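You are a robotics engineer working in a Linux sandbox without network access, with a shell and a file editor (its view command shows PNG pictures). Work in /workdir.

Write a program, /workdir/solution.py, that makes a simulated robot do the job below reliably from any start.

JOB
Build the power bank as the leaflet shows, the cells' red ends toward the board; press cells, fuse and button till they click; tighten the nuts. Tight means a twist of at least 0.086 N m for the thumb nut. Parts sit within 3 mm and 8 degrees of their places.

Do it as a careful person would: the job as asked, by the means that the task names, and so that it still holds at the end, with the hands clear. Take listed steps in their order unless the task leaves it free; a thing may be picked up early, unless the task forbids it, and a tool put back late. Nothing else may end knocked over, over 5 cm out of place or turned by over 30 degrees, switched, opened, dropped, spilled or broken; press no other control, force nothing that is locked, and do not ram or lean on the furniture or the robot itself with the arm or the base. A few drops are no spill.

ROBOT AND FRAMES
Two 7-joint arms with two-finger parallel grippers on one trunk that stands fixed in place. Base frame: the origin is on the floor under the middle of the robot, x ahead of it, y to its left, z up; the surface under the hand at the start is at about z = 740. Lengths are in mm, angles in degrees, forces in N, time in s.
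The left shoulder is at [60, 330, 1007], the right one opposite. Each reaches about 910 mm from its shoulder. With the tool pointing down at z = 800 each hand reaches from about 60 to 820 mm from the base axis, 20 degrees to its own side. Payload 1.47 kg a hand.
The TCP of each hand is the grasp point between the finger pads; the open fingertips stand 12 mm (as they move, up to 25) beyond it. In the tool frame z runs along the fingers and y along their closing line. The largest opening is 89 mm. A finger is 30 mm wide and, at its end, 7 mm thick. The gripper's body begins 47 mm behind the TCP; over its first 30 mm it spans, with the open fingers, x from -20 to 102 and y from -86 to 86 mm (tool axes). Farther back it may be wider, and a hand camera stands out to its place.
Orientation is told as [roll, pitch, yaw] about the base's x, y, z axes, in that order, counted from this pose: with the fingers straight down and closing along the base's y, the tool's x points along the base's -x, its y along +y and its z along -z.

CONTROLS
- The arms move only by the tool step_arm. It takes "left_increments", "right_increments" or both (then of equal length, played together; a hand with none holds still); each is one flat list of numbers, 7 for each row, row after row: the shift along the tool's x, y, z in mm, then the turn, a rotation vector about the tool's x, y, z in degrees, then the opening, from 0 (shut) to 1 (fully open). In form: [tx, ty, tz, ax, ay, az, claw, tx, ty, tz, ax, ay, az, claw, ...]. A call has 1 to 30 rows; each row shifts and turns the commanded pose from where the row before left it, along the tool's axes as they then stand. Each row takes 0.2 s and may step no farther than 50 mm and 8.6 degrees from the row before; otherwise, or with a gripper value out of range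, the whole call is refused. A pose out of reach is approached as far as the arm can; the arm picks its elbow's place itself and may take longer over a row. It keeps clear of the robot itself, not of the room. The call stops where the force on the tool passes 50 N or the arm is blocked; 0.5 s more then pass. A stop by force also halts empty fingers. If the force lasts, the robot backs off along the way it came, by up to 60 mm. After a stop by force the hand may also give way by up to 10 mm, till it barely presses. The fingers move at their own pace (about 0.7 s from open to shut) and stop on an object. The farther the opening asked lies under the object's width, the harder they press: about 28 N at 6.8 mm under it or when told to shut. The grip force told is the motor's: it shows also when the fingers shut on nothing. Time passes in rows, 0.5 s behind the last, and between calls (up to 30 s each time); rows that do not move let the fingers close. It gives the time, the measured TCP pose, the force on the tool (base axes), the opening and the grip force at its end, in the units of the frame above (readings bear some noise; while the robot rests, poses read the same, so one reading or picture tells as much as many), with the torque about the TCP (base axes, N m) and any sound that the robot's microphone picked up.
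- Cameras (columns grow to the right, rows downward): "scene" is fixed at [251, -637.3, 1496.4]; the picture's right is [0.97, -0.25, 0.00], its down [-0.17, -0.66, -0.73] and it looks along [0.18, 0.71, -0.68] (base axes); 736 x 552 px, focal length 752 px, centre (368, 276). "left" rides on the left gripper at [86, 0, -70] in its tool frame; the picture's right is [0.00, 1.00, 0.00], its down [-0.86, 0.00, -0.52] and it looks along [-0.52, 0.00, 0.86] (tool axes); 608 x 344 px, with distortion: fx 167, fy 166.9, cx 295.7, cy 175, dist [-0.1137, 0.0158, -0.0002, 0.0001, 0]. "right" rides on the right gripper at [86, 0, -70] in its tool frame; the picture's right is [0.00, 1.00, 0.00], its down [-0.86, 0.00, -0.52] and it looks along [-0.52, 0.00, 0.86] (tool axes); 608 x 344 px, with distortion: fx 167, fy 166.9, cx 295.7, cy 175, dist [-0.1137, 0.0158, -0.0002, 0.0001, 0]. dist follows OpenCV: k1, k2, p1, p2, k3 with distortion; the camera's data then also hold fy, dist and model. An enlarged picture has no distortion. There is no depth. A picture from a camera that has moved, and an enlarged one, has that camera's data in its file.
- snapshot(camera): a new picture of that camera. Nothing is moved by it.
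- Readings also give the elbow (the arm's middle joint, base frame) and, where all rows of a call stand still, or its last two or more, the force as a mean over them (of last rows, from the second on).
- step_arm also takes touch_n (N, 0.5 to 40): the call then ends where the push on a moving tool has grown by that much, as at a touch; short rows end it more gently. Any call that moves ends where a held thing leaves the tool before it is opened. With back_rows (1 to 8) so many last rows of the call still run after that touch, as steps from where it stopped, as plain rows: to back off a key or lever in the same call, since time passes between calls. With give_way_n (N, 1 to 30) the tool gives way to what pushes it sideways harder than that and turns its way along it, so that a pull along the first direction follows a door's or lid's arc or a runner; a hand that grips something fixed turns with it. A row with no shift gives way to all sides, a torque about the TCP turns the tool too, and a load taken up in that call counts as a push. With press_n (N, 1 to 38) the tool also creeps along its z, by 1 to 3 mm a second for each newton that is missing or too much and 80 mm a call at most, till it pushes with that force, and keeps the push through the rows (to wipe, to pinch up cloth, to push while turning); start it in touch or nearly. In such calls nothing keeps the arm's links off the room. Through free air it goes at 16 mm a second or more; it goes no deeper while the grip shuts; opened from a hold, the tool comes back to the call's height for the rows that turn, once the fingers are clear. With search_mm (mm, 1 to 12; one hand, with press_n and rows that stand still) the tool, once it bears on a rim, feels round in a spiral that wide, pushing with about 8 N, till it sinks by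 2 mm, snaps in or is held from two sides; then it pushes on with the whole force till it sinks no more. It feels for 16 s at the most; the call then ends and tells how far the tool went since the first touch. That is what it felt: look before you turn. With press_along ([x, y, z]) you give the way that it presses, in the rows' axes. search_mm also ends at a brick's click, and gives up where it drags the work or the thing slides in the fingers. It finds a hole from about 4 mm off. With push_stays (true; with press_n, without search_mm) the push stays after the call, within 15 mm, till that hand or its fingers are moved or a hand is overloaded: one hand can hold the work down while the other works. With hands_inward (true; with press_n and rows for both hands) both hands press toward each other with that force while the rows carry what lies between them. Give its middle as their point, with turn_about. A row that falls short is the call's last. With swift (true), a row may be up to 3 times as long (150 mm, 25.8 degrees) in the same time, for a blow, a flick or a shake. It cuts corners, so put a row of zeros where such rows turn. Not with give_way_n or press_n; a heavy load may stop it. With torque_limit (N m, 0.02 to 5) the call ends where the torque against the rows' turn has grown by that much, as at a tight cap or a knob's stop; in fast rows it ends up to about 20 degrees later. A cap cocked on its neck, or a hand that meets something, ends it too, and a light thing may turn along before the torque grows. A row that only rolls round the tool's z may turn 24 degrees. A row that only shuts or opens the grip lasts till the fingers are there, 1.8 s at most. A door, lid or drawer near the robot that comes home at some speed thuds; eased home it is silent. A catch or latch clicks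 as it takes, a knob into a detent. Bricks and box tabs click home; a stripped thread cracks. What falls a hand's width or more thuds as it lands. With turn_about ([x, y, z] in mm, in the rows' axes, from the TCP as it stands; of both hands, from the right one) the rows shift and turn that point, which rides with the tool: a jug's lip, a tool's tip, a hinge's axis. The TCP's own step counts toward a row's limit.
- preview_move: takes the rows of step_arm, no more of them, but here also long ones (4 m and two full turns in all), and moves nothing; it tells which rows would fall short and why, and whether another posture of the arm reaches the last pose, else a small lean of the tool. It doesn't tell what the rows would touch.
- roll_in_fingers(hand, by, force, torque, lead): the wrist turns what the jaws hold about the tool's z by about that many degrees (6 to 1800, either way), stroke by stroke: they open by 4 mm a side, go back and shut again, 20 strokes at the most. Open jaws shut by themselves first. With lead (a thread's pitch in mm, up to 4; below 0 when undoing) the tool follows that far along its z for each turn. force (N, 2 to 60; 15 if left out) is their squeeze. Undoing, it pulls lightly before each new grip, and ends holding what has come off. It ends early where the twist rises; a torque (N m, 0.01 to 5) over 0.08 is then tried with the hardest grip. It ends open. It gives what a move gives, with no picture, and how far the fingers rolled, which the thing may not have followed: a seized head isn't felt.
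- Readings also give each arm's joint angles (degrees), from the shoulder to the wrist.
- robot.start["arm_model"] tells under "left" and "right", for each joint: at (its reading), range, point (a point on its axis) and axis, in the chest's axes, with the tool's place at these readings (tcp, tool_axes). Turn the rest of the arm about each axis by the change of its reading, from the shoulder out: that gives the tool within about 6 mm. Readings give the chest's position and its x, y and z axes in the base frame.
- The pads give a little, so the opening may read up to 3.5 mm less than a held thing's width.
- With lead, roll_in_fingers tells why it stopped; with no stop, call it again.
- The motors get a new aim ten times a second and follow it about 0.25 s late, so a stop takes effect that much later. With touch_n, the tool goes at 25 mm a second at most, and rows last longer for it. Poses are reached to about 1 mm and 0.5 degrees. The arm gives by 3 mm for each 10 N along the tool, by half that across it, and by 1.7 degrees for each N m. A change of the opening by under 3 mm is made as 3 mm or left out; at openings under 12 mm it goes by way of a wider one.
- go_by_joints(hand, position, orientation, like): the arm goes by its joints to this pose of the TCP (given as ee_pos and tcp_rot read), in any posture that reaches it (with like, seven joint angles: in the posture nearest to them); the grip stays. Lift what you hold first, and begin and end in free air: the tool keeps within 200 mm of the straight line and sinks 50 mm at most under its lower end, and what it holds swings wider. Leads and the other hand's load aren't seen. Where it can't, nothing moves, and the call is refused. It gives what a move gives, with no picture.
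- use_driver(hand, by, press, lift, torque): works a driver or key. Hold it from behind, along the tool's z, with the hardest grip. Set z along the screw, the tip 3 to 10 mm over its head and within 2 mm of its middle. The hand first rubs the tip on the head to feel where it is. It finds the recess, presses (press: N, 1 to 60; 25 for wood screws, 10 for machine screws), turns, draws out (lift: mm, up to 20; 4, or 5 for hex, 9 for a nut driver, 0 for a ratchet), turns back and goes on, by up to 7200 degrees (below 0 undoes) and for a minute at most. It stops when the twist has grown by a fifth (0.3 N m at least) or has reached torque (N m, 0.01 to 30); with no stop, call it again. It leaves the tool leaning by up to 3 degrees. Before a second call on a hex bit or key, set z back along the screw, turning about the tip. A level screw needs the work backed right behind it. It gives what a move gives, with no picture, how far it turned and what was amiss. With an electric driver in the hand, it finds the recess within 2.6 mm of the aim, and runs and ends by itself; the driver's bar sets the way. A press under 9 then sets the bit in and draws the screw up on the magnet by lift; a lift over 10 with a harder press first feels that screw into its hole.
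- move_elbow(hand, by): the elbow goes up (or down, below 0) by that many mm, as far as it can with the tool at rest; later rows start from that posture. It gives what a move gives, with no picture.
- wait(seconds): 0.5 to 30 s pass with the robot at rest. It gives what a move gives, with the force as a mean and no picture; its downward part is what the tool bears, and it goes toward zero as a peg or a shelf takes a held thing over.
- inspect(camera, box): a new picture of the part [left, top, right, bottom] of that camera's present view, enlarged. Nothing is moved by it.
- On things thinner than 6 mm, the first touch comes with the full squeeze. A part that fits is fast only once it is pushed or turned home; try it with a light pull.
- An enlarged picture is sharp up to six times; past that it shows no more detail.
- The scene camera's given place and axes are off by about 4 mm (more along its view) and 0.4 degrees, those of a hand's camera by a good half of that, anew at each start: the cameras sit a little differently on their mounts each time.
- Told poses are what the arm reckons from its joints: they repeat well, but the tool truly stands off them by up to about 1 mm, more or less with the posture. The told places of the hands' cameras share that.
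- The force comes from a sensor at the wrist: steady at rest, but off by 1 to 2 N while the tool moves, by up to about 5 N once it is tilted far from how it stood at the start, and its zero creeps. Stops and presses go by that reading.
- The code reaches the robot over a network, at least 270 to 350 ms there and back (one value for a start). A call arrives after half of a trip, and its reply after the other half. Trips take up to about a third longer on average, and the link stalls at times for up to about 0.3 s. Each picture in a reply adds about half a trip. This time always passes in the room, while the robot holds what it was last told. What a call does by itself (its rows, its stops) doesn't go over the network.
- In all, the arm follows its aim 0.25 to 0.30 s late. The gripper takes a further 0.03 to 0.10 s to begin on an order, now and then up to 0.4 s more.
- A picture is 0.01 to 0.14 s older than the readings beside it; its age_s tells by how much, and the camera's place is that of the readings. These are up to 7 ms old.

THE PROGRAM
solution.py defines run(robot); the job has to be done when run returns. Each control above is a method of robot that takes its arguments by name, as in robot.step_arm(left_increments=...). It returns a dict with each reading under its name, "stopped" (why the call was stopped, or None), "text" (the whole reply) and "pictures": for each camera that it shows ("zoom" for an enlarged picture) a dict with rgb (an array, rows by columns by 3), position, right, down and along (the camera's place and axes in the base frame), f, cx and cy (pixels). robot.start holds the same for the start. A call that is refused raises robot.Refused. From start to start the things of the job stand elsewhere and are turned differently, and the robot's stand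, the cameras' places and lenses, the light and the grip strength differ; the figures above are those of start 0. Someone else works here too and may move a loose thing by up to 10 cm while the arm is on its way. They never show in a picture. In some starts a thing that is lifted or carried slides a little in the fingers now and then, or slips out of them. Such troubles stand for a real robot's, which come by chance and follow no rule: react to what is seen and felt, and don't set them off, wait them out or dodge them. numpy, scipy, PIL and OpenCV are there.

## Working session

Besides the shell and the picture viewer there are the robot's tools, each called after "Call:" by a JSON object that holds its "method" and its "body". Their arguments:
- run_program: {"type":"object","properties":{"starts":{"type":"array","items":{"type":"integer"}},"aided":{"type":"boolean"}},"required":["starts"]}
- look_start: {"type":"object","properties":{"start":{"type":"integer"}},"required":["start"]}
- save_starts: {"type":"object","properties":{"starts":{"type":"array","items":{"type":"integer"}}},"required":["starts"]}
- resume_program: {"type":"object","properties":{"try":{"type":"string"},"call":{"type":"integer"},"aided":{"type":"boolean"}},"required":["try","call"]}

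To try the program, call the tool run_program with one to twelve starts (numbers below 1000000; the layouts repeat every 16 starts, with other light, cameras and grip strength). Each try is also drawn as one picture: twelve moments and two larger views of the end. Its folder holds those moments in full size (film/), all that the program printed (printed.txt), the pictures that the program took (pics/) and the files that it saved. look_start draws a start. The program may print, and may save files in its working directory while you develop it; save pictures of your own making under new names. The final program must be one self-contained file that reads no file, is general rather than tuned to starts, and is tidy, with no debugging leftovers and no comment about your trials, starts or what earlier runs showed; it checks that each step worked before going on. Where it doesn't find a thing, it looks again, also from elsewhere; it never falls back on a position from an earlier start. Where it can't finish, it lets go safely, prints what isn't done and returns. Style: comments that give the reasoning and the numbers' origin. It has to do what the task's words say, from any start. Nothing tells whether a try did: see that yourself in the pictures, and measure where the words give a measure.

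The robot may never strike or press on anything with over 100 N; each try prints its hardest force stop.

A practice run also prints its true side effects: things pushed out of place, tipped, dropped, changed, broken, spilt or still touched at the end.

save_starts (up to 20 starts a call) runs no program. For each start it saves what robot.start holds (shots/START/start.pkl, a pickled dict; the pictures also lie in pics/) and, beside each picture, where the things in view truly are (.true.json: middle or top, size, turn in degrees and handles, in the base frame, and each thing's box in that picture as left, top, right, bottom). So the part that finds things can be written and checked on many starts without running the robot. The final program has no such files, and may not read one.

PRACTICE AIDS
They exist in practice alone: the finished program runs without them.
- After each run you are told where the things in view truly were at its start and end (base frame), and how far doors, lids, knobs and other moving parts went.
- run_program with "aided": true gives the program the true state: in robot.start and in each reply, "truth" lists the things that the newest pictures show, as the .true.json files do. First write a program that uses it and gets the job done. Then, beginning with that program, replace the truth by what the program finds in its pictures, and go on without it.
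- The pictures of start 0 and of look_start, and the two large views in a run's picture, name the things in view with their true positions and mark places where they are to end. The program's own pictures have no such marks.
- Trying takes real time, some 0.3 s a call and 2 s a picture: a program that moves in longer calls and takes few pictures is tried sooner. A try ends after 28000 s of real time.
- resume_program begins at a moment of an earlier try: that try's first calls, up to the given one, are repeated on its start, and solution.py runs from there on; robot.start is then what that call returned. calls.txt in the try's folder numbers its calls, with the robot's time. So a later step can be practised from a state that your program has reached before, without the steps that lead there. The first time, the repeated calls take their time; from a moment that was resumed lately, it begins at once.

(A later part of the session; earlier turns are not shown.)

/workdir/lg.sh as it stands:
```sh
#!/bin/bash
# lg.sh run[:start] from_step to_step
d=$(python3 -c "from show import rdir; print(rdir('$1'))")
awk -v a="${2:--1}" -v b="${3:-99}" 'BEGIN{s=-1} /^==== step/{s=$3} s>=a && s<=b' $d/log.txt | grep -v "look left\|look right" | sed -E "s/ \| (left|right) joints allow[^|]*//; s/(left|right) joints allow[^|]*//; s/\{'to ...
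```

Call:
{"method": "resume_program", "body": {"try": "runs/022_start3", "call": 293}}

```text
start 3: the program ran to its end; ended at 1564 s after 173 calls; force stops 0; side effects: none; picture: runs/028_start3/film.png
truly, at the start (base frame, mm): contact plate middle [278.0, 35.0, 755.0], turned -90.0 degrees; contact plate middle [278.0, -5.0, 755.0], turned -90.0 degrees; contact plate middle [278.0, -45.0, 755.0], turned -90.0 degrees; cell clamp middle [224.0, 167.0, 744.0], turned -142.0 degrees; cell clamp middle [591.0, -187.0, 744.0], turned 66.0 degrees; circuit board middle [336.0, -274.0, 750.0], turned -107.0 degrees; clear cover middle [523.0, -45.0, 756.0], turned -90.0 degrees; blue cell middle [242.0, 84.0, 749.0], turned 176.0 degrees; blue cell middle [258.0, 154.0, 749.0], turned -110.0 degrees; blue cell middle [545.0, 131.0, 749.0], turned -69.0 degrees; blue cell middle [597.0, -97.0, 749.0], turned 39.0 degrees; orange fuse middle [329.0, -58.0, 743.0], turned -177.0 degrees; red button cap middle [329.0, -173.0, 746.0], turned -107.0 degrees; thumb nut middle [481.0, -47.0, 745.0], turned -143.0 degrees; thumb nut middle [290.0, -197.0, 745.0], turned 12.0 degrees; thumb nut middle [217.0, 14.0, 745.0], turned -157.0 degrees
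truly, at the end (base frame, mm): contact plate middle [408.0, 49.0, 762.0], turned -90.0 degrees; contact plate middle [407.0, -91.0, 762.0], turned -90.0 degrees; contact plate middle [407.0, -21.0, 762.0], turned -90.0 degrees; cell clamp middle [408.0, 14.0, 772.0], turned 90.0 degrees; cell clamp middle [407.0, -56.0, 772.0], turned -90.0 degrees; circuit board middle [407.0, -120.0, 764.0], turned -90.0 degrees; clear cover middle [408.0, -45.0, 779.0], turned -90.0 degrees; blue cell middle [396.0, -56.0, 759.0], turned -90.0 degrees; blue cell middle [419.0, 14.0, 759.0], turned -90.0 degrees; blue cell middle [419.0, -56.0, 759.0], turned -90.0 degrees; blue cell middle [396.0, 14.0, 759.0], turned -90.0 degrees; orange fuse middle [424.0, -120.0, 766.0], turned -90.0 degrees; red button cap middle [407.0, -120.0, 776.0], turned 29.0 degrees; thumb nut middle [388.0, -149.0, 787.0], turned 31.0 degrees; thumb nut middle [427.0, -149.0, 787.0], turned 12.0 degrees; thumb nut middle [388.0, 59.0, 787.0], turned -152.0 degrees
The power bank is built.
```

```bash
cd /workdir && W=250 ./lg.sh 28:3 10 14 | sed -E "s/'press_along': \[[^]]*\]//" | grep -v "spot\|measure\|last word" | grep "@\|====\|press\|roll\|TOUCH" | head -90
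```

```text
==== step 10 fuse call 293 t637.6 cpu 1
  @ plan left turn 0.45 28.0 [342.03 -19.28 766.19] 93.31 
  @ plan left turn 0.41 28.0 [342.05 -19.49 766.11] 93.02 
  @ offered [-0.46 -0.65  0.99 -0.5  -0.06  0.03] 0.86 [d004]
  @ offered [d005]
  @ in hand [   9.08   -0.     25.78 -127.24 -127.24    0.09] [   9.34   -0.36   26.32 -127.18 -127.18    0.23] 0.82 [d006]
  @ sight [ 406.1  -120.62  754.12   -0.01   -0.06  -89.82] 0.64 [0.09 0.02 0.14] [d007]
#320 t699.0 r 20 T3 [415.0 -121.9 799.9] [0.1 0.1 -179.8] F [1.2 0.4 0.2] w 18.9 J3 17 J7 33 | stopped in row 18 (right hand): TOUCH
  @ lowered 5.43 [ 1.04  0.04 -5.43] 
#321 t700.2 r 2 {'press_n': 6 } [415.3 -121.9 798.7] [0.1 0.4 -179.9] F [2.5 -0.7 3.8] w 18.9 J3 17 J7 34 
#322 t701.6 r 2 {'press_n': 14 } [415.3 -121.4 797.3] [0.1 0.5 179.8] F [2.8 -0.8 9.9] w 18.9 J3 17 J7 34 
#323 t702.9 r 2 {'press_n': 22 } [415.8 -121.1 795.7] [0.1 0.8 179.7] F [0.7 -3.0 20.3] w 18.9 J3 17 J7 35 
#324 t704.1 r 2 {'press_n': 30 } [416.5 -121.3 790.9] [-0.1 1.1 179.7] F [3.4 -3.1 20.5] w 19.2 J3 17 J7 35 | heard: snap
#325 t705.4 r 2 {'press_n': 2 } [415.6 -121.1 791.7] [0.0 0.5 179.9] F [6.7 2.0 2.3] w 19.2 J3 17 J7 34 
  @ sight [ 406.63 -120.64  754.54   -0.03   -0.12  -89.84] 0.63 [0.1  0.02 0.14] [d008]
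  @ check [-0.49 -0.44  0.06  0.02  0.59 -0.35] 0.81 0.67 [d009]
==== step 11 button cap call 329 t709.7 cpu 6
  @ cap end [np.float64(0.9999964274560671) np.float64(0.899554340806746)] 147.09 122.35 
  @ cap end [np.float64(0.007646508555310283) np.float64(0.3020931240951348)] 35.63 37.38 
  @ plan left turn 0.52 22.0 [ 333.04 -157.5   767.68] -107.1 
  @ cap end [np.float64(0.006247664761279854) np.float64(0.30133273680587497) np.float64(-0.5615967817670549)] 12.52 24.4 
  @ plan left turn 0.52 22.0 [ 333.39 -157.57  767.47] -106.94 
  @ offered [-0.77  1.16  0.04  0.13  0.02 -0.1 ] 0.87 [d013]
  @ offered [d014]
  @ in hand [  -0.32   -0.     26.3  -180.      0.     -0.15] [ -0.02  -0.19  27.2  180.     0.     0.1 ] 0.67 [d015]
  @ sight [ 406.22 -120.79  754.13   -0.07   -0.04  -89.71] 0.57 [0.08 0.05 0.15] [d016]
#357 t775.4 r 15 T3 [406.6 -121.2 802.5] [0.0 0.1 -149.9] F [1.2 1.1 0.0] w 12.8 J3 15 J7 3 | stopped in row 15 (right hand): TOUCH
  @ lowered 0.17 [ 0.09  0.41 -0.17] 
#358 t776.7 r 2 {'press_n': 10 } [407.2 -120.7 801.1] [0.0 0.2 -149.9] F [-1.9 -0.4 10.2] w 12.8 J3 15 J7 3 | heard: snap
#359 t777.9 r 2 {'press_n': 2 } [407.1 -120.9 801.2] [0.0 0.2 -149.9] F [1.5 1.5 1.9] w 12.8 J3 15 J7 3 
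  @ sight [ 406.67 -121.05  754.46   -0.03   -0.08  -89.77] 0.52 [0.09 0.05 0.16] [d017]
  @ check [ 0.04 -0.02  0.21  0.12  0.2  -0.07] 0.84 0.96 [d018]
==== step 12 cover call 363 t782.0 cpu 11
  @ plan right seat 0.93 65.0 [521.93 -30.39 775.77] -89.87 
  @ plan right seat 0.18 65.0 [521.94 -45.67 775.74] -89.72 
  @ plan right seat 0.18 65.0 [522.   -45.63 775.66] -89.73 
  @ in hand [  0.4   -0.    21.04  -0.   179.81  -0.  ] [  0.3   -0.18  22.32  -0.06 179.69  -0.  ] 0.61 [d023]
  @ sight [406.41 -46.6  739.02  -0.08   0.     0.24] 0.7 [0.08 0.04 0.11] [d024]
  @ lowered -1.24 [0.43 0.21 1.24] 
  @ check [ 0.15  0.02 -0.39 -0.06  0.1   0.05] 0.78 0.93 [d025]
==== step 13 thumb nut call 383 t822.2 cpu 23
  @ plan right seat 0.07 24.8 [480.18 -48.02 767.32] -148.74 
  @ plan right seat 0.07 24.8 [480.26 -47.82 767.31] -144.88 
  @ in hand [ -0.21   0.    23.01 180.     0.    -0.  ] [  0.16  -0.18  23.83 180.     0.     0.18] 0.82 [d029]
  @ sight [ 387.18 -149.88  739.02    0.13    0.05 -149.8 ] 0.76 [0.12 0.09 0.1 ] [d030]
#397 t850.1 r 18 T3 [387.4 -149.9 814.7] [0.0 0.0 -149.8] F [0.8 2.2 -3.5] w 16.0 J3 22 J7 -3 | stopped in row 14 (right hand): TOUCH
  @ lowered 4.2 [ 0.37 -0.02 -4.2 ] 
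#398 t910.1 r roll_in_fingers {'by': 1800 'lead': 0.7 'torque': 0.12} [388.7 -149.3 812.9] [-0.5 -0.1 49.4] F [1.2 0.9 -0.6] w 25.0 J3 20 J7 159 fingers rolled: 1060.0 | strokes: 7
#399 t978.0 r roll_in_fingers {'by': 1800 'lead': 0.7 'torque': 0.12} [387.8 -149.4 810.3] [-0.8 0.6 59.0] F [1.1 1.0 -0.5] w 24.0 J3 18 J7 151 fingers rolled: 1070.0 | strokes: 7
#400 t1017.2 r roll_in_fingers {'by': 1800 'lead': 0.7 'torque': 0.12} [388.2 -149.3 809.8] [0.7 -0.3 -126.2] F [0.9 1.0 -0.6] w 24.0 J3 15 J7 -24 fingers rolled: 218.0 | strokes: 5 | stopped: the twist at the wrist rose to the torque asked for
  @ check [ 0.39  0.78 -0.12 -0.46  0.33  0.99] 0.81 0.88 [d031]
==== step 14 thumb nut call 403 t1019.5 cpu 29
  @ plan right seat 0.26 24.8 [ 465.98 -287.23  767.39] -103.27 
  @ plan right seat 0.23 24.8 [ 466.2  -287.16  767.53] -89.5 
  @ in hand [  -0.24   -0.     22.69 -180.     -0.      0.08] [  -0.02   -0.15   22.96 -180.     -0.     -0.24] 0.83 [d035]
  @ sight [ 426.81   58.34  739.02   -0.2    -0.21 -134.7 ] 0.77 [0.1  0.11 0.1 ] [d036]
#417 t1049.1 r 18 T3 [427.1 58.1 812.9] [0.2 0.3 -134.6] F [1.4 1.5 -0.2] w 16.0 J3 19 J7 9 | stopped in row 15 (right hand): TOUCH
  @ lowered 3.56 [ 0.06  0.25 -3.56] 
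#418 t1109.3 r roll_in_fingers {'by': 1800 'lead': 0.7 'torque': 0.12} [427.0 57.6 811.6] [0.0 -0.5 34.3] F [1.6 0.9 -0.4] w 24.0 J3 -38 J7 176 fingers rolled: 1090.0 | strokes: 7
#419 t1177.0 r roll_in_fingers {'by': 1800 'lead': 0.7 'torque': 0.12} [426.6 57.5 810.2] [-0.2 -0.6 33.8] F [1.6 0.7 -0.3] w 24.0 J3 -40 J7 175 fingers rolled: 1080.0 | strokes: 7
#420 t1196.6 r roll_in_fingers {'by': 1800 'lead': 0.7 'torque': 0.12} [426.3 57.7 810.2] [0.0 0.6 -169.9] F [1.6 0.5 -0.5] w 24.0 J3 -9 J7 33 fingers rolled: 11.0 | strokes: 2 | stopped: the twist at the wrist rose to the torque asked for
  @ check [ 1.67  0.21 -0.17 -0.24  0.38 -0.29] 0.9 0.88 [d037]
```

View /workdir/runs/028_start3/film.png

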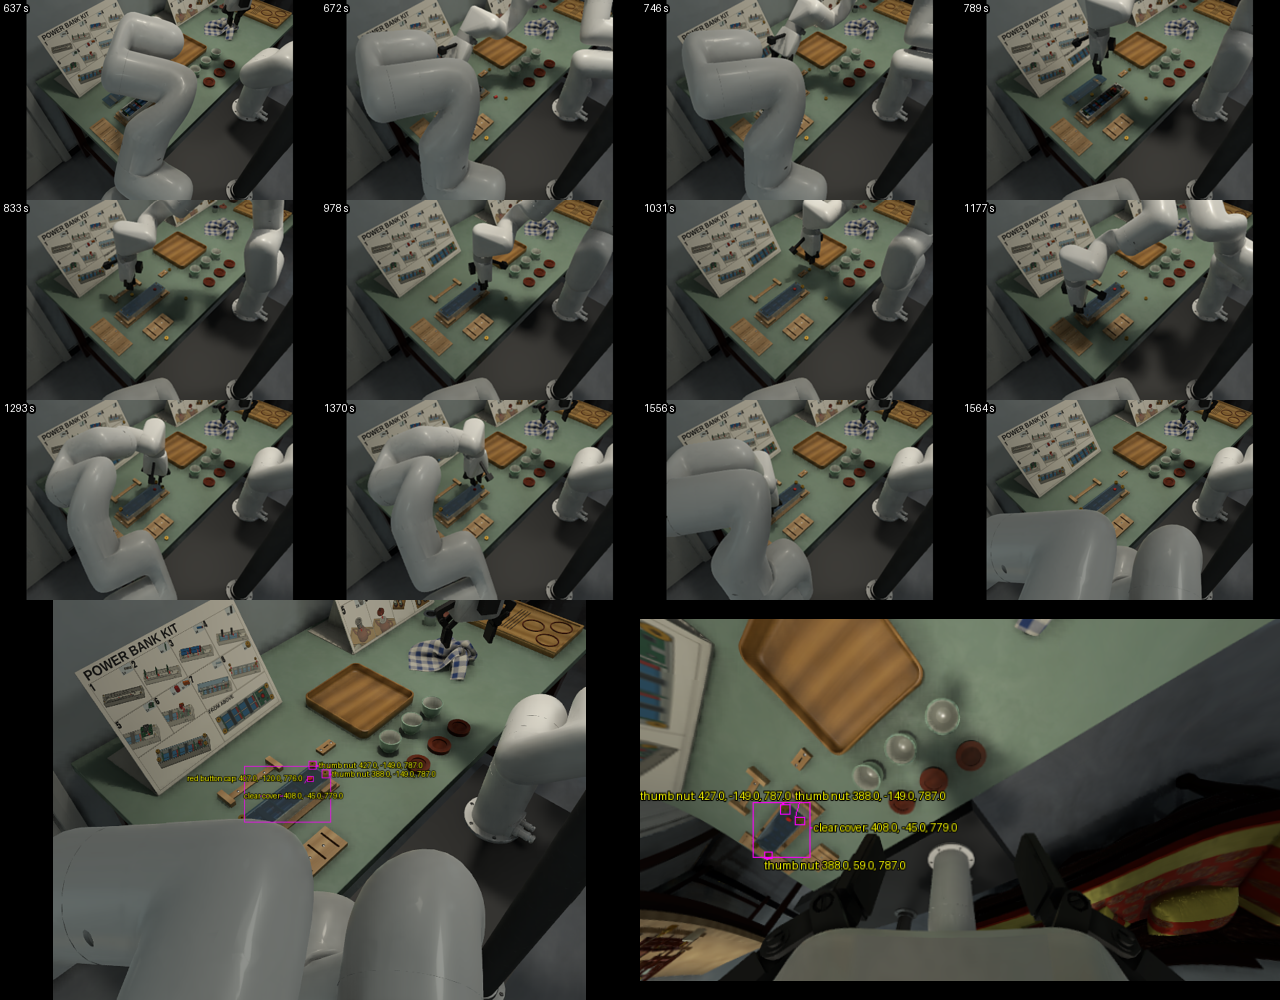

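```bash
cd /workdir && wc -l sol/*.py && cat build.py && cat devpart.py
```

```text
  107 sol/01_head.py
  164 sol/02_models.py
  356 sol/03_vision.py
  200 sol/04_arm.py
  274 sol/05_kit.py
   92 sol/06_bench.py
  563 sol/07_job.py
 1756 total
"""build.py final | dev [stop=N] [resume=runs/x:step]"""
import sys,glob,re,pickle,os
src=''.join(open(f).read() for f in sorted(glob.glob('/workdir/sol/0*.py')))
opt=dict(a.split('=',1) for a in sys.argv[2:])
if sys.argv[1]=='final':
    src=''.join(l for l in src.splitlines(True) if not l.rstrip().endswith('# dev'))
else:
    res=[]
    for item in opt.get('resume','').split(',') if 'resume' in opt else []:
        d,k=item.split(':'); f=open(d+'/state.pkl','rb')
        while True:
            st=pickle.load(f)
            if st['done']==int(k): break
        m=[re.search(r'call (\d+) t([\d.]+)',l) for l in open(d+'/log.txt') if l.startswith(f'==== step {k} ')][0]
        res.append((os.path.abspath(d),st['call'],float(m[2]),[a['aim'][:3,3].tolist() for a in st['arms']])); print('resume',d,'call',st['call'])
    src+=f"\nRESUMES={res!r}\nRESUME=None\nSTOP_AT={opt.get('stop')}\nMAX_SB={opt.get('sb',99)}\n"+open('/workdir/devpart.py').read()
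    if 'extra' in opt: src+='\n'+open(opt['extra']).read()
compile(src,'solution.py','exec'); open('/workdir/solution.py','w').write(src)


# ================================================================ DEV ONLY
import pickle as _pk, os as _os, time as _time, types as _ty
_D = _ty.SimpleNamespace(log=None, n=0, k=0, t=0, calls=[], cpu=_time.process_time())
np.set_printoptions(precision=2, suppress=True, linewidth=200)
def six(T): return np.concatenate([T[:3, 3], rotation_vector(T[:3, :3])])
def _say(*a):
    if _D.log is None: _D.log = open('log.txt', 'w')
    print(*[round(float(x), 2) if isinstance(x, (float, np.floating)) else x for x in a], file=_D.log, flush=True)
def note(*a, view=None, fits=(), relief=None):
    tag = ''
    if relief is not None and relief[1].cost > 1.5:
        R, g = relief; _D.k += 1; tag = f'[d{_D.k:03d}]'
        a_ = (255 * (sample(R.plan.views[0].rgb, R.plan.pixels[0]) / 255.) ** .65).astype(np.uint8)
        b_ = cv2.applyColorMap(np.clip((R.heights - R.plan.z) * 6, 0, 255).astype(np.uint8), cv2.COLORMAP_VIRIDIS)[..., ::-1].copy()
        for p in carry(g.tool, finger_soles(g.grip.width, g.opening, 0)):
            r, c = np.round(p[:2] - R.plan.low).astype(int)
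            if 0 <= r < len(b_) and 0 <= c < len(b_):
                if R.heights[r, c] > max(p[2], R.plan.z + 1): b_[r, c] = (255, 0, 0)
                elif p[2] < R.plan.z + 25 and p[2] < g.tool[2, 3] - 18: b_[r, c] = (255, 255, 255)
        im = cv2.resize(np.hstack([a_[::-1, ::-1], b_[::-1, ::-1]]), (608, 304), interpolation=cv2.INTER_NEAREST)
        cv2.putText(im, f'{_D.k} {a[0]} #{_D.n}', (3, 14), 0, .5, (255, 255, 0)); cv2.imwrite(f'd{_D.k:03d}.jpg', im[..., ::-1])
    if view is not None:
        _D.k += 1; tag = f'[d{_D.k:03d}]'
        im = (255 * (view.rgb / 255.) ** .65).astype(np.uint8)
        for m, T in fits:
            o = Outline(m, T, view)
            if len(o.points):
                g, w = o.weighed_gaps(0.4)
                for uv, ww in zip(np.round(o.uv).astype(int), w):
                    if 0 <= uv[1] < im.shape[0] and 0 <= uv[0] < im.shape[1]: im[uv[1], uv[0]] = (0, 255, 0) if ww > .4 else (255, 0, 255)
        cv2.putText(im, f'{_D.k} {a[0]} #{_D.n}', (3, 14), 0, .5, (255, 255, 0))
        cv2.imwrite(f'd{_D.k:03d}.jpg', im[..., ::-1], [cv2.IMWRITE_JPEG_QUALITY, 93, cv2.IMWRITE_JPEG_SAMPLING_FACTOR, cv2.IMWRITE_JPEG_SAMPLING_FACTOR_444])
    _say('  @', *a, tag)
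class Recorder:
    def __init__(s, robot):
        s._r, s.start, s.Refused = robot, robot.start, robot.Refused
        global RESUME
        if robot.start['time'] > 1:
            RESUME = min(RESUMES, key=lambda r: np.abs(np.array(r[3]) - [robot.start['right_ee_pos'], robot.start['left_ee_pos']]).sum() + abs(r[2] - robot.start['time']) / 10)
            _prepare(); _D.t = robot.start['time']
        _D.n = RESUME[1] if RESUME else 0
        s._f = open('replies.pkl', 'wb'); s._dump(robot.start)
    def _dump(s, r):
        r = dict(r); r['pictures'] = {k: {a: (b if a != 'rgb' else b.shape) for a, b in p.items()} for k, p in r.get('pictures', {}).items()}
        _pk.dump(r, s._f); s._f.flush()
    def __getattr__(s, name):
        def call(**kw):
            r = getattr(s._r, name)(**kw); _D.n += 1; s._dump(r); _D.t = r.get('time', _D.t)
            if name == 'inspect': _say(f'#{_D.n} look {kw["camera"]}'); return r
            h = kw.get('hand') or ('left' if 'left_increments' in kw else 'right')
            extra = [l for l in r['text'].split('\n') if not l.startswith(('left_', 'right_', 'time', 'chest', 'stops so'))]
            extra = ' | '.join(extra).replace("the force on the tool changed by as much as was asked; the commanded pose now lies on the row's line, as far along as the tool got", 'TOUCH')
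            opts = {k: v for k, v in kw.items() if not k.endswith('increments') and k != 'hand'}
            j = r[h + '_joint angles']
            _say(f'#{_D.n} t{_D.t} {h[0]} {name if name != "step_arm" else len(kw[h + "_increments"]) // 7}', opts or '', r[h + '_ee_pos'], r[h + '_tcp_rot'], 'F', r[h + '_force'], 'w', r[h + '_gripper_width'], f'J3 {j[2]:.0f} J7 {j[6]:.0f}', extra[:400])
            return r
        return call
def checkpoint(job):
    _say(f'==== step {len(job.done)} {STEPS[len(job.done)].kind.name} call {_D.n} t{_D.t} cpu {_time.process_time() - _D.cpu:.0f}')
    st = dict(done=len(job.done), surveys=job.surveys, leaflet_x=job.leaflet_x, call=_D.n, leads=job.bench.leads, arms=[
        dict(aim=a.aim, asked=a.asked, case=a.case, table_z=a.table_z, parked=a.parked, mount=a.eye.mount, correction=a.eye.correction,
             table_colour=a.eye.table_colour, lens=a.eye.lens if not job.done else None) for a in job.arms],
        views=[(cv2.imencode('.png', v.rgb.astype(np.uint8))[1], v.f, v.centre, v.told, v.tool, v.eye.arm.hand) for v in job.bench.views] if getattr(_D, 'bench', None) is not job.bench else None)
    if not hasattr(_D, 'bench'):
        for d, a in zip(st['arms'], job.arms): d['lens'] = a.eye.lens
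    _D.bench = job.bench
    with open('state.pkl', 'ab') as f: _pk.dump(st, f)
    if len(job.done) == STOP_AT: raise Stuck('dev stop')
_states = []
def _prepare():
    with open(RESUME[0] + '/state.pkl', 'rb') as _f:
        while not _states or _states[-1]['call'] < RESUME[1]: _states.append(_pk.load(_f))
    def _init(s, arm):
        i = int(arm.hand == 'left'); d = _states[-1]['arms'][i]
        s.arm, s.lens, s.mount, s.correction, s.table_colour = arm, _states[0]['arms'][i]['lens'], d['mount'], d['correction'], d['table_colour']
    Eye.__init__ = _init
def restore(job):
    if not RESUME: return
    st = _states[-1]
    for a, d in zip(job.arms, st['arms']):
        for k in ('aim', 'asked', 'case', 'table_z', 'parked'): setattr(a, k, d[k])
    job.done, job.surveys, job.leaflet_x = STEPS[:st['done']], st['surveys'], st['leaflet_x']
    views = []
    for png, f, c, told, tool, hand in [s['views'] for s in _states if s['views']][-1]:
        p = dict(rgb=cv2.imdecode(png, 1), f=f, cx=c[0] + .5, cy=c[1] + .5, position=told[:3, 3], right=told[:3, 0], down=told[:3, 1], along=told[:3, 2])
        views.append(View(p, job.arms[hand == 'left'].eye, tool, OPEN))
    job.bench = Bench(views); job.bench.leads = st['leads']; job.find_kit = lambda: None
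def dev_setback():
    _D.sb = getattr(_D, 'sb', 0) + 1
    if _D.sb > MAX_SB: raise Stuck('dev: too many setbacks')
```

```bash
cd /workdir && cat sol/07_job.py | head -420
```

```text
# ---------------------------------------------------------------- the job

# The outermost points of the gripper and its camera, in the tool's frame.
HAND = np.array([(x, side * y, z) for x, y, z in ((108, 28, -47), (20, 86, -47), (-20, 86, -47), (15, 22, 25), (-15, 22, 25))
                 for side in (-1, 1)], float)


@dataclass
class Grasp:
    cost: float
    arm: Arm
    grip: Grip
    tool: np.ndarray
    opening: float
    part: np.ndarray  # the part's pose, out of its symmetric ones, that the grip refers to


def squared(pose_in_hand, grip):
    """A part's pose between the pads once they have centred and aligned it."""
    across = pose_in_hand[:3, :3] @ grip.across
    return pose(pose_in_hand[:3, 3] * [1, 0, 1], swivel(across, Y * np.sign(across[1])) @ pose_in_hand[:3, :3])


class Job:
    def __init__(self, robot):
        self.arms = [Arm(robot, "right"), Arm(robot, "left")]
        self.robot, self.done, self.surveys = robot, [], 0
        self.bench, self.leaflet_x = None, np.inf
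        self.hints = []   # places to look at first for the present step's part
        self.failed = []  # tool poses at which the fingers met something
        self.fast = set()  # steps whose part has clicked or come tight

    def other(self, arm):
        return self.arms[arm is self.arms[0]]

    def strain(self, arm, T):
        points = carry(T, HAND)  # the leaflet leans back by 31 degrees from its foot
        return arm.strain(T) if (points[:, 0] < self.leaflet_x - 8 + 0.55 * (points[:, 2] - TABLE_Z)).all() else np.inf

    def go(self, arm, goal, opening=None):
        self.other(arm).park()
        arm.travel(goal, opening)

    def built(self, arm, but=None):
        """The models of what has been put together so far, with their poses."""
        things = [(CASE, arm.case)] + [(step.kind.model, arm.case @ step.seat) for step in self.done]
        return [thing for thing in things if thing[0] is not but]

    # ------------------------------------------------------------ getting to know the place

    def survey(self):
        """Maps the bench from high up; each time from another place, as glare and shadows depend on it."""
        x, views = (500, 400, 590)[self.surveys % 3], []
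        self.surveys += 1
        for arm in self.arms:
            arm.rise()
        for arm in sorted(self.arms, key=lambda a: a.parked):
            arm.travel(tool_at(x, 200 * arm.side, 1040, 90 * arm.side), OPEN)
        for arm in self.arms:
            own = [arm.eye.look([(a, b * arm.side, TABLE_Z) for a in xs for b in ys])
                   for xs in ((160, 520), (500, 860)) for ys in ((-10, 200), (190, 400))]
            if arm.eye.table_colour is None:
                arm.eye.table_colour = table_colour(own)
            views += own
        self.bench = Bench(views)

    def find_kit(self):
        for _ in range(3):
            self.survey()
            case = self.bench.case_guess()
            if case is not None:
                self.leaflet_x = self.bench.leaflet_foot(case)
                note("case", case[:3, 3], "leaflet", self.leaflet_x)  # dev
                for arm in self.arms:
                    case = self.calibrate(arm, case)
                return
        raise Stuck("the case was not found")

    def calibrate(self, arm, case):
        """Corrects the arm's camera from four sides of the case, and feels how high the case's rim is."""
        views = []
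        for roll, height in ((-120, 165), (-40, 95), (40, 165), (120, 95))[::1 if arm.joints[6] < 0 else -1]:
            heading = bearing(case[:3, 3] - arm.shoulder)
            self.go(arm, tool_at(*case[:2, 3], TABLE_Z + height, heading + arm.side * (roll + 180)), OPEN)
            views.append(arm.eye.look(square(carry(case, (0, 0, 20)), 60)))
        fits = [[find_case(case @ at(yaw=yaw), view, 9) for view in views] for yaw in (0, 180)]
        fits = max(fits, key=lambda both: sum(fit.match for fit in both))  # which end is the board's
        middle = np.mean([fit.pose[:3, 3] for fit in fits], 0)
        case = at(*middle[:2], TABLE_Z, bearing(sum(fit.pose[:3, 0] for fit in fits)))
        note("cal fits", [round(f.match, 2) for f in fits], case[:3, 3], bearing(case[:3, 0]))  # dev
        rim = carry(case, (-26.5, 24, RIM + fingertip(0)))
        touch = min((tool_at(*rim, bearing(case[:3, 0]) + yaw) for yaw in (0, 180)), key=arm.strain)
        arm.travel(arm.above(touch), 0)
        if not arm.feel(raised(touch, -5), 11):
            raise Stuck("the case is not where it was seen")
        arm.table_z = TABLE_Z + arm.tool[2, 3] - rim[2]
        arm.rise()
        arm.case = calibrate(arm.eye, views, raised(case, arm.table_z - TABLE_Z))
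        note("calibrated", arm.hand, arm.table_z, six(arm.eye.correction), six(arm.case))  # dev
        return case

    # ------------------------------------------------------------ finding a part and a way to grip it

    def look_down(self, kind, point, arms):
        """Two views: one from straight above, for the room round a part, and one from aside, for depth and free of glare."""
        height, half = (190, 125) if kind is COVERS else (115, 62)
        options = []
        for arm in arms:
            for yaw in range(0, 360, 15):
                over = tool_at(*point[:2], TABLE_Z + height, yaw)
                T = over @ at(x=-86)  # the camera rides 86 mm beside the TCP
                cost = self.strain(arm, T) + 0.3 * arm.parked + 3 * (np.linalg.norm(arm.shortfall(over)) > 0.1)
                for rank, aside in enumerate((at(x=86), at(30, 85), at(30, -85))):
                    options.append((cost + self.strain(arm, T @ aside) + 0.2 * ((rank - self.surveys + 1) % 3), arm, T, aside))
        cost, arm, T, aside = min(options, key=lambda o: o[0])
        views = []
        for goal in (T, T @ aside) if cost < np.inf else ():
            self.go(arm, goal, OPEN)
            views.append(arm.eye.look(square((*point[:2], TABLE_Z), half)))
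        return arm, views

    def spot(self, kind, point, arms):
        """Looks for a loose part near the point; gives the arm that saw it, its pose and the views, or None."""
        arm, views = self.look_down(kind, point, arms)
        built = self.built(arm)
        seen = [view.behind(built) for view in views]
        for fit in parts_near(kind, point, seen, arm.table_z):
            for view in seen: note("spot", kind.name, six(fit.pose), fit.match, view=view, fits=[(kind.shown(fit.pose), fit.pose)])  # dev
            if fit.pose[0, 3] < self.leaflet_x - 5 and genuine(kind, fit, seen, arm.table_z, built):
                return arm, fit.pose, views
        return None

    def locate(self, step):
        """Follows the hints and then the map's leads; when they run out, maps the bench anew."""
        kind, last = step.kind, None
        for fresh in range(4):
            if fresh:
                self.survey()
            leads = self.bench.leads_for(kind)
            leads[:] = [p for p in leads if p[0] < self.leaflet_x - 5]
            leads.sort(key=lambda p: bool(np.all(np.abs(carry(inverse(self.arms[0].case), p)[:2]) < (34, 118))))
            if last is not None and leads:  # most likely it is the one nearest to where it was missed
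                leads.insert(0, leads.pop(int(np.argmin([span(p, last) for p in leads[:4]]))))
            for _ in range(len(self.hints) + min(len(leads), 5)):
                hinted = bool(self.hints)
                point = self.hints.pop() if hinted else leads.pop(0)
                found = self.spot(kind, point, self.arms)
                if found:
                    leads[:] = [p for p in leads if span(p, found[1][:3, 3]) > 15]
                    return found
                last = point if last is None else last
                if not fresh:
                    break
        raise Stuck(f"no {kind.name} was found")

    def seat_strain(self, arm, step, hold):
        """The least strain with which a part that is held so goes into its seat, and its turn there."""
        tools = [(step.seat @ S @ hold, S) for S in step.kind.symmetries()]
        return min(((self.strain(arm, arm.case @ T) if abs(T[0, 3]) < step.widest else np.inf, S) for T, S in tools),
                   key=lambda o: o[0])

    def grasps(self, step, T, arms):
        """All grasps that the arms can do on a part at T, with their costs, obstacles aside."""
        kind = step.kind
        for grip in kind.grips:
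            parts = [T @ S for S in kind.symmetries()]
            upward = [P[2, :3] @ grip.up for P in parts]
            parts = [P for P, up in zip(parts, upward) if up > max(0.75, max(upward) - 1e-3 - (1 - max(upward)) * (grip.up[2] > 0))]
            for arm in arms if parts else []:
                for hold, cost in grip.holds():
                    if grip.use == "seat":
                        cost += self.seat_strain(arm, step, hold)[0]
                    elif grip.use == "turn" and kind.taken.use == "seat":
                        cost += min(self.seat_strain(self.other(arm), step, h)[0] for h, _ in kind.taken.holds())
                    # Any grip will do to shift a part to where a better one can be had.
                    use = "shift" if cost == np.inf else grip.use
                    cost = (0.5 if cost == np.inf else cost) + 4 * (use == "shift")
                    for P in parts:
                        tool, lean = self.leaning(arm, P @ hold, grip.width)
                        if lean and use != "shift":
                            continue
                        total = cost + self.strain(arm, tool) + lean / 10
                        if total < np.inf:
                            yield Grasp(total, arm, replace(grip, use=use), tool, 0, P)

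    @staticmethod
    def leaning(arm, tool, width):
        """Out of an upright tool's range, it leans about its fingertips. Gives the pose and the angle."""
        shift = arm.shortfall(tool)
        if not 0.1 < np.linalg.norm(shift) < 100:
            return tool, 0.0
        angle = np.degrees(np.arcsin((np.linalg.norm(shift) + 3) / (WRIST + fingertip(width))))
        tips = at(z=fingertip(width))
        leant = nudged(tool @ tips, np.array([0, 0, 0, *(angle * unit(np.cross(UP, shift)))])) @ inverse(tips)
        corners = [(x, y, fingertip(width)) for x in (-15, 15) for y in (-width / 2 - 8, width / 2 + 8)]
        return raised(leant, max(0.0, arm.table_z + 0.7 - carry(leant, corners)[:, 2].min())), angle

    def plan(self, step, T, relief, arms, present):
        """The best grasp that leaves the fingers clear of what lies round the part."""
        best = None
        for grasp in sorted(self.grasps(step, T, arms), key=lambda g: g.cost):
            if best and grasp.cost > best.cost:
                break
            grasp.cost += 0.6 * (grasp.arm is not present)
            grasp.cost += 6 * sum(span(F[:3, 3], grasp.tool[:3, 3]) < 5 and abs(F[:3, 0] @ grasp.tool[:3, 0]) > 0.97
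                                  for F in self.failed)
            for gap, tight in ((4.5, 0), (2.8, 0.4), (1.6, 1.0)):
                opening = max(grasp.grip.width + 2 * gap, 12.5)  # narrower openings are reached by way of a wide one
                hits, near = (relief.overlap(carry(grasp.tool, finger_soles(grasp.grip.width, opening, margin)))
                              for margin in (0, 2))
                cost = grasp.cost + tight + min(near, 20) / 25 + (5 + hits / 10 if hits > 3 else hits / 2)
                if best is None or cost < best.cost:
                    best = replace(grasp, cost=cost, opening=opening)
        if best is None:
            raise Setback("it lies so that no hand can take it")
        note("plan", best.arm.hand, best.grip.use, best.cost, best.opening, best.tool[:3, 3], tool_yaw(best.tool), relief=(relief, best))  # dev
        return best

    def aim_at(self, step, arm, T, views):
        """Brings a hand over the part that was seen at T. Gives the grasp, measured from three places at least."""
        def best_grasp(arms):
            return self.plan(step, T, Relief(views[0], kind, T, self.bench, arm.table_z, self.built(arm)), arms, arm)

        kind = step.kind
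        grasp = best_grasp(self.arms)
        if grasp.arm is not arm:
            found = self.spot(kind, T[:3, 3], [grasp.arm])
            if not found:
                raise Setback("it is no longer where it was")
            arm, T, views = found
            grasp = best_grasp([arm])
        for _ in range(3):
            hover = self.hover(arm, grasp.tool)
            arm.travel(hover, grasp.opening)
            views = views[:2] + [arm.eye.look(np.vstack([carry(T, kind.model.corners), square(T[:3, 3], 30)]))]
            seen = [view.behind(self.built(arm)) for view in views]
            fit = measure(kind, T, seen, arm.table_z)
            note("measure", six(fit.pose), fit.match, view=seen[-1], fits=[(kind.shown(fit.pose), fit.pose)])  # dev
            if fit.match < 0.25:
                raise Setback("it is no longer where it was")
            # The told poses differ a little from posture to posture, so the last view has the last word.
            T = refine(kind.shown(fit.pose), fit.pose, seen[-1:], (1, 1, 0.05, 0.05, 0.05, 0.3)).pose
            note("last word", six(T))  # dev
            grasp = best_grasp([arm])
            off = inverse(hover) @ self.hover(arm, grasp.tool)
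            if span(off[:3, 3], (0, 0)) < 13 and np.linalg.norm(rotation_vector(off[:3, :3])) < 32:
                break
        return grasp

    @staticmethod
    def hover(arm, tool):
        return backed(tool, max(CARRY_Z - arm.lowest(tool), 35) / -tool[2, 2])

    # ------------------------------------------------------------ handling a part

    def take(self, kind, grasp):
        arm = grasp.arm
        if abs(grasp.opening - arm.asked) > 0.1:
            arm.grip(OPEN if abs(grasp.opening - arm.asked) < 3.2 and grasp.opening > 60 else grasp.opening + 8)
            arm.grip(grasp.opening)
        way = arm.left(grasp.tool)
        arm.follow(between(arm.aim, backed(grasp.tool, way - 4), 10))
        left = arm.feel(grasp.tool, 4)
        if left > 1.8:
            self.failed.append(grasp.tool)
            raise Setback("the fingers met something on the way down")
        if left:
            arm.move(backed(arm.tool, 1.0))
        self.close(arm, kind, grasp.grip, grasp.part)
        arm.move(self.hover(arm, arm.aim), 20)

    @staticmethod
    def close(arm, kind, grip, T):
        arm.grip(0)
        if not grip.width - min(3.5, grip.width / 2) < arm.opening < grip.width + 2:  # the pads give a little
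            arm.grip(max(grip.width, arm.opening) + 9)
            raise Setback("the fingers did not close on it as they should")
        arm.held = Held(kind.model, squared(inverse(arm.tool) @ T, grip))

    def set_down(self, arm, step):
        """Lays the held part on a free place, turned so that a hand can go on with it from there."""
        kind, plan = step.kind, self.bench.plan
        now = arm.aim @ arm.held.pose
        flat = kind.level(now)
        flat[2, 3] += arm.table_z - kind.foot(flat)
        places = np.array([plan.place(*index) for index in np.argwhere(self.bench.room[::5, ::5] > 22) * 5])
        half = max(np.ptp(kind.model.corners[:, 0]) / 2 - 8, 0)
        options = []
        for yaw in range(0, 360, 20):
            along = half * (turn(z=yaw) @ flat[:3, 0])
            room = np.min([plan.read(self.bench.room, places + t * along) for t in (-1, 0, 1)], 0)
            merit = np.minimum(room, 45) - np.hypot(places[:, 0] - 430, places[:, 1]) / 20
            options += [(merit[i], pose((*places[i, :2], flat[2, 3]), turn(z=yaw) @ flat[:3, :3])) for i in merit.argsort()[-12:]]
        for _, T in sorted(options, key=lambda o: -o[0]):
            tool = T @ inverse(arm.held.pose)
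            if self.strain(arm, tool) < 0.7 and any(g.grip.use != "shift" and g.cost < 1.5 for g in self.grasps(step, T, self.arms)):
                break
        else:
            T, tool = flat, flat @ inverse(arm.held.pose)
        note("set down", six(T))  # dev
        self.go(arm, self.hover(arm, tool))
        arm.feel(backed(tool, -3), 7)
        arm.grip(max(arm.opening + 8, 12.5))
        arm.move(self.hover(arm, arm.aim), 20)
        self.hints = [T[:3, 3]]

    def hand_over(self, giver, step):
        """Turns a lying part upright: the hands meet at a right angle, each leaning by 45 degrees."""
        kind, taker, side = step.kind, self.other(giver), giver.side
        x = giver.case[0, 3]
        place = np.array([x + (75 if x < 480 else -75), 0, TABLE_Z + 120])  # beside the case, in case it should fall
        part = pose(place, frame((0, side, -1), (0, -side, -1)) @ giver.held.pose[:3, :3])
        giver.travel(part @ inverse(giver.held.pose))
        part = giver.tool @ giver.held.pose
        options = [(taker.strain(part @ S @ hold) + (self.seat_strain(taker, step, hold)[0] if kind.taken.use == "seat" else 0),
                    S, hold) for S in kind.symmetries() for hold, _ in kind.taken.holds()
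                   if kind.axis is None or abs((part @ S @ hold)[0, 1]) > 0.99]
        _, S, hold = min(options, key=lambda o: o[0])
        part, views = part @ S, []
        for stand_off in (at(-35, 0, -65), at(0, 0, -20)):
            goal = part @ hold @ stand_off
            taker.follow(between(taker.aim, goal, 20) + [goal]) if views else taker.travel(goal, max(kind.taken.width + 12, 14))
            views.append(taker.eye.look(part[:3, 3] + 25 * np.vstack([np.eye(3), -np.eye(3)]))
                         .behind([(fingers(giver.opening), giver.tool @ at(z=-1))]))
        axes = giver.tool[:3, :3]
        T, _ = search(kind.model, around(part, (3, 3, 3, 0, 0, 0), (0.75,) * 6, axes), views, 0.8)
        fit = refine(kind.model, T, views, (2, 2, 2, 0.7, 3, 0.7), part, axes)
        note("offered", six(inverse(part) @ fit.pose), fit.match, view=views[0], fits=[(kind.model, fit.pose)])  # dev
        note("offered", view=views[1], fits=[(kind.model, fit.pose)])  # dev
        if fit.match < 0.25:
            raise Setback("it was not seen in the other hand")
        goal = fit.pose @ hold
        taker.move(backed(goal, 12))
        if taker.feel(goal, 6) > 2:
            raise Setback("the second hand met something")
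        self.close(taker, kind, kind.taken, fit.pose)
        giver.grip(giver.opening + 12)
        giver.move(backed(giver.aim, 60))
        giver.park()
        return taker

    # ------------------------------------------------------------ seating a part

    def sight(self, arm, step, view):
        """The step's seat as this view shows it. The case has play in its jig, so it is measured each time."""
        seat = arm.case @ step.seat
        if step.kind is NUTS:  # the cover hides the case, but the studs stand out
            stud = pose((*seat[:2, 3], arm.case[2, 3]), arm.tool[:3, :3] @ DOWN)
            T, _ = search(STUD, around(stud, (3, 3, 0, 0, 0, 0), (0.3,) * 6), [view], 0.4)
            fit = refine(STUD, T, [view], (3, 3, 0.1, 0.1, 0.1, 0.1), stud, windows=(0.6, 0.4, 0.3))
            seat[:2, 3] = fit.pose[:2, 3]
            model = STUD  # dev
        elif step.kind in (FUSES, CAPS):  # the board has play on its pegs
            board, view = arm.case @ BOARD_SEAT, view.behind(self.built(arm, BOARD))
            T, _ = search(BOARD, around(board, (2.5, 2.5, 0, 0, 0, 2), (0.5, 0.5, 1, 1, 1, 1)), [view], 0.6)
            fit = refine(BOARD, T, [view], (3, 3, 0.3, 0.1, 0.1, 2), board)
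            seat = fit.pose @ inverse(BOARD_SEAT) @ step.seat
            model = BOARD  # dev
        else:
            fit = find_case(arm.case, view.behind(self.built(arm, CASE)))
            arm.case = fit.pose if fit.match > 0.3 else arm.case
            seat = arm.case @ step.seat
            model = CASE  # dev
        note("sight", six(fit.pose), fit.match, fit.spread[:3], view=view if model is STUD else view.behind(self.built(arm, model)), fits=[(model, fit.pose)])  # dev
        if fit.match < 0.3:
            raise Setback("its seat could not be made out")
        return seat

    def look_in(self, arm, step, S):
        """One view shows both the held part and its seat. Gives the tool's pose that brings them together."""
        kind, held = step.kind, arm.held
        seat = arm.case @ step.seat @ S
        goal = arm.above(seat @ inverse(held.pose), CARRY_Z + 12 * (kind is NUTS))
        if kind is COVERS:  # it would hide the case
            goal = at(*(75 * seat[:2, 1])) @ goal
        self.go(arm, goal)
        points = np.vstack([square(seat[:3, 3], 105 if kind is COVERS else 12 if kind is NUTS else 30),
                            carry(arm.tool @ held.pose, kind.model.corners)])
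        view = arm.eye.look(points)
        # Across the pads it lies where they are, and along them where it was gripped; it may have slid down.
        T, axes = view.tool @ held.pose, view.tool[:3, :3]
        slid, _ = search(kind.model, around(T, (0, 0.5, 6, 0, 0, 0), (0.5,) * 6, axes), [view], 0.6)
        fit = refine(kind.model, slid, [view], (0.6 if kind is COVERS else 0.2, 0.3, 2, 0.03, 0.1, 0.03), T, axes)
        note("in hand", six(held.pose), six(inverse(view.tool) @ fit.pose), fit.match, view=view, fits=[(kind.model, fit.pose)])  # dev
        if fit.match > 0.3:
            held.pose = inverse(view.tool) @ fit.pose
        return self.sight(arm, step, view.behind([(kind.model, view.tool @ held.pose)])) @ S @ inverse(held.pose)

    def put_in(self, arm, step):
        """Lowers the held part into its seat; where it catches, looks again and tries a little aside."""
        kind, arm.clicked = step.kind, False
        S = self.seat_strain(arm, step, inverse(arm.held.pose))[1]
        for aside in ((0, 0), (0, 0), (0.7, 0), (-0.7, 0), (0, 0.7), (0, -0.7), (1.4, 0), (-1.4, 0)):
            home = self.look_in(arm, step, S) @ at(*aside)
            end = raised(home, max(-2.0, arm.case[2, 3] + step.lowest_tip + fingertip(arm.opening) - home[2, 3]))
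            arm.follow(between(arm.aim, raised(home, arm.left(home) - 4), 20))
            arm.feel(end, kind.slack + 10)
            high = arm.tool[2, 3] - max(home[2, 3], end[2, 3])
            note("lowered", high, (inverse(home) @ arm.tool)[:3, 3])  # dev
            # The fuse and the cap would topple if they were let go before they have clicked.
            if high < (1.0 if step.lowest_tip else kind.slack) and (kind not in (FUSES, CAPS) or self.click(arm, step)):
                return home @ arm.held.pose
        raise Setback("it would not go into its seat")

    def click(self, arm, step):
        """Pushes harder and harder till the part clicks, then eases off. Tells whether it did."""
        way = arm.case[:3, :3] @ (-step.slant, 0, -1)
        for force in step.kind.forces:
            if not arm.clicked:
                arm.press(force, way)
        arm.press(2, way)
        if arm.clicked:
            self.fast.add(step)
        return arm.clicked

    def push(self, arm, step, T):
        """Pushes a part that lies in its seat home with the shut fingertips."""
        top = tool_at(*T[:2, 3], carry(T, step.kind.model.corners)[:, 2].max() + fingertip(0), tool_yaw(arm.aim))
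        arm.follow(between(arm.aim, raised(arm.aim, max(1.0, 35 - arm.left(top))), 14))
        arm.grip(0)
```

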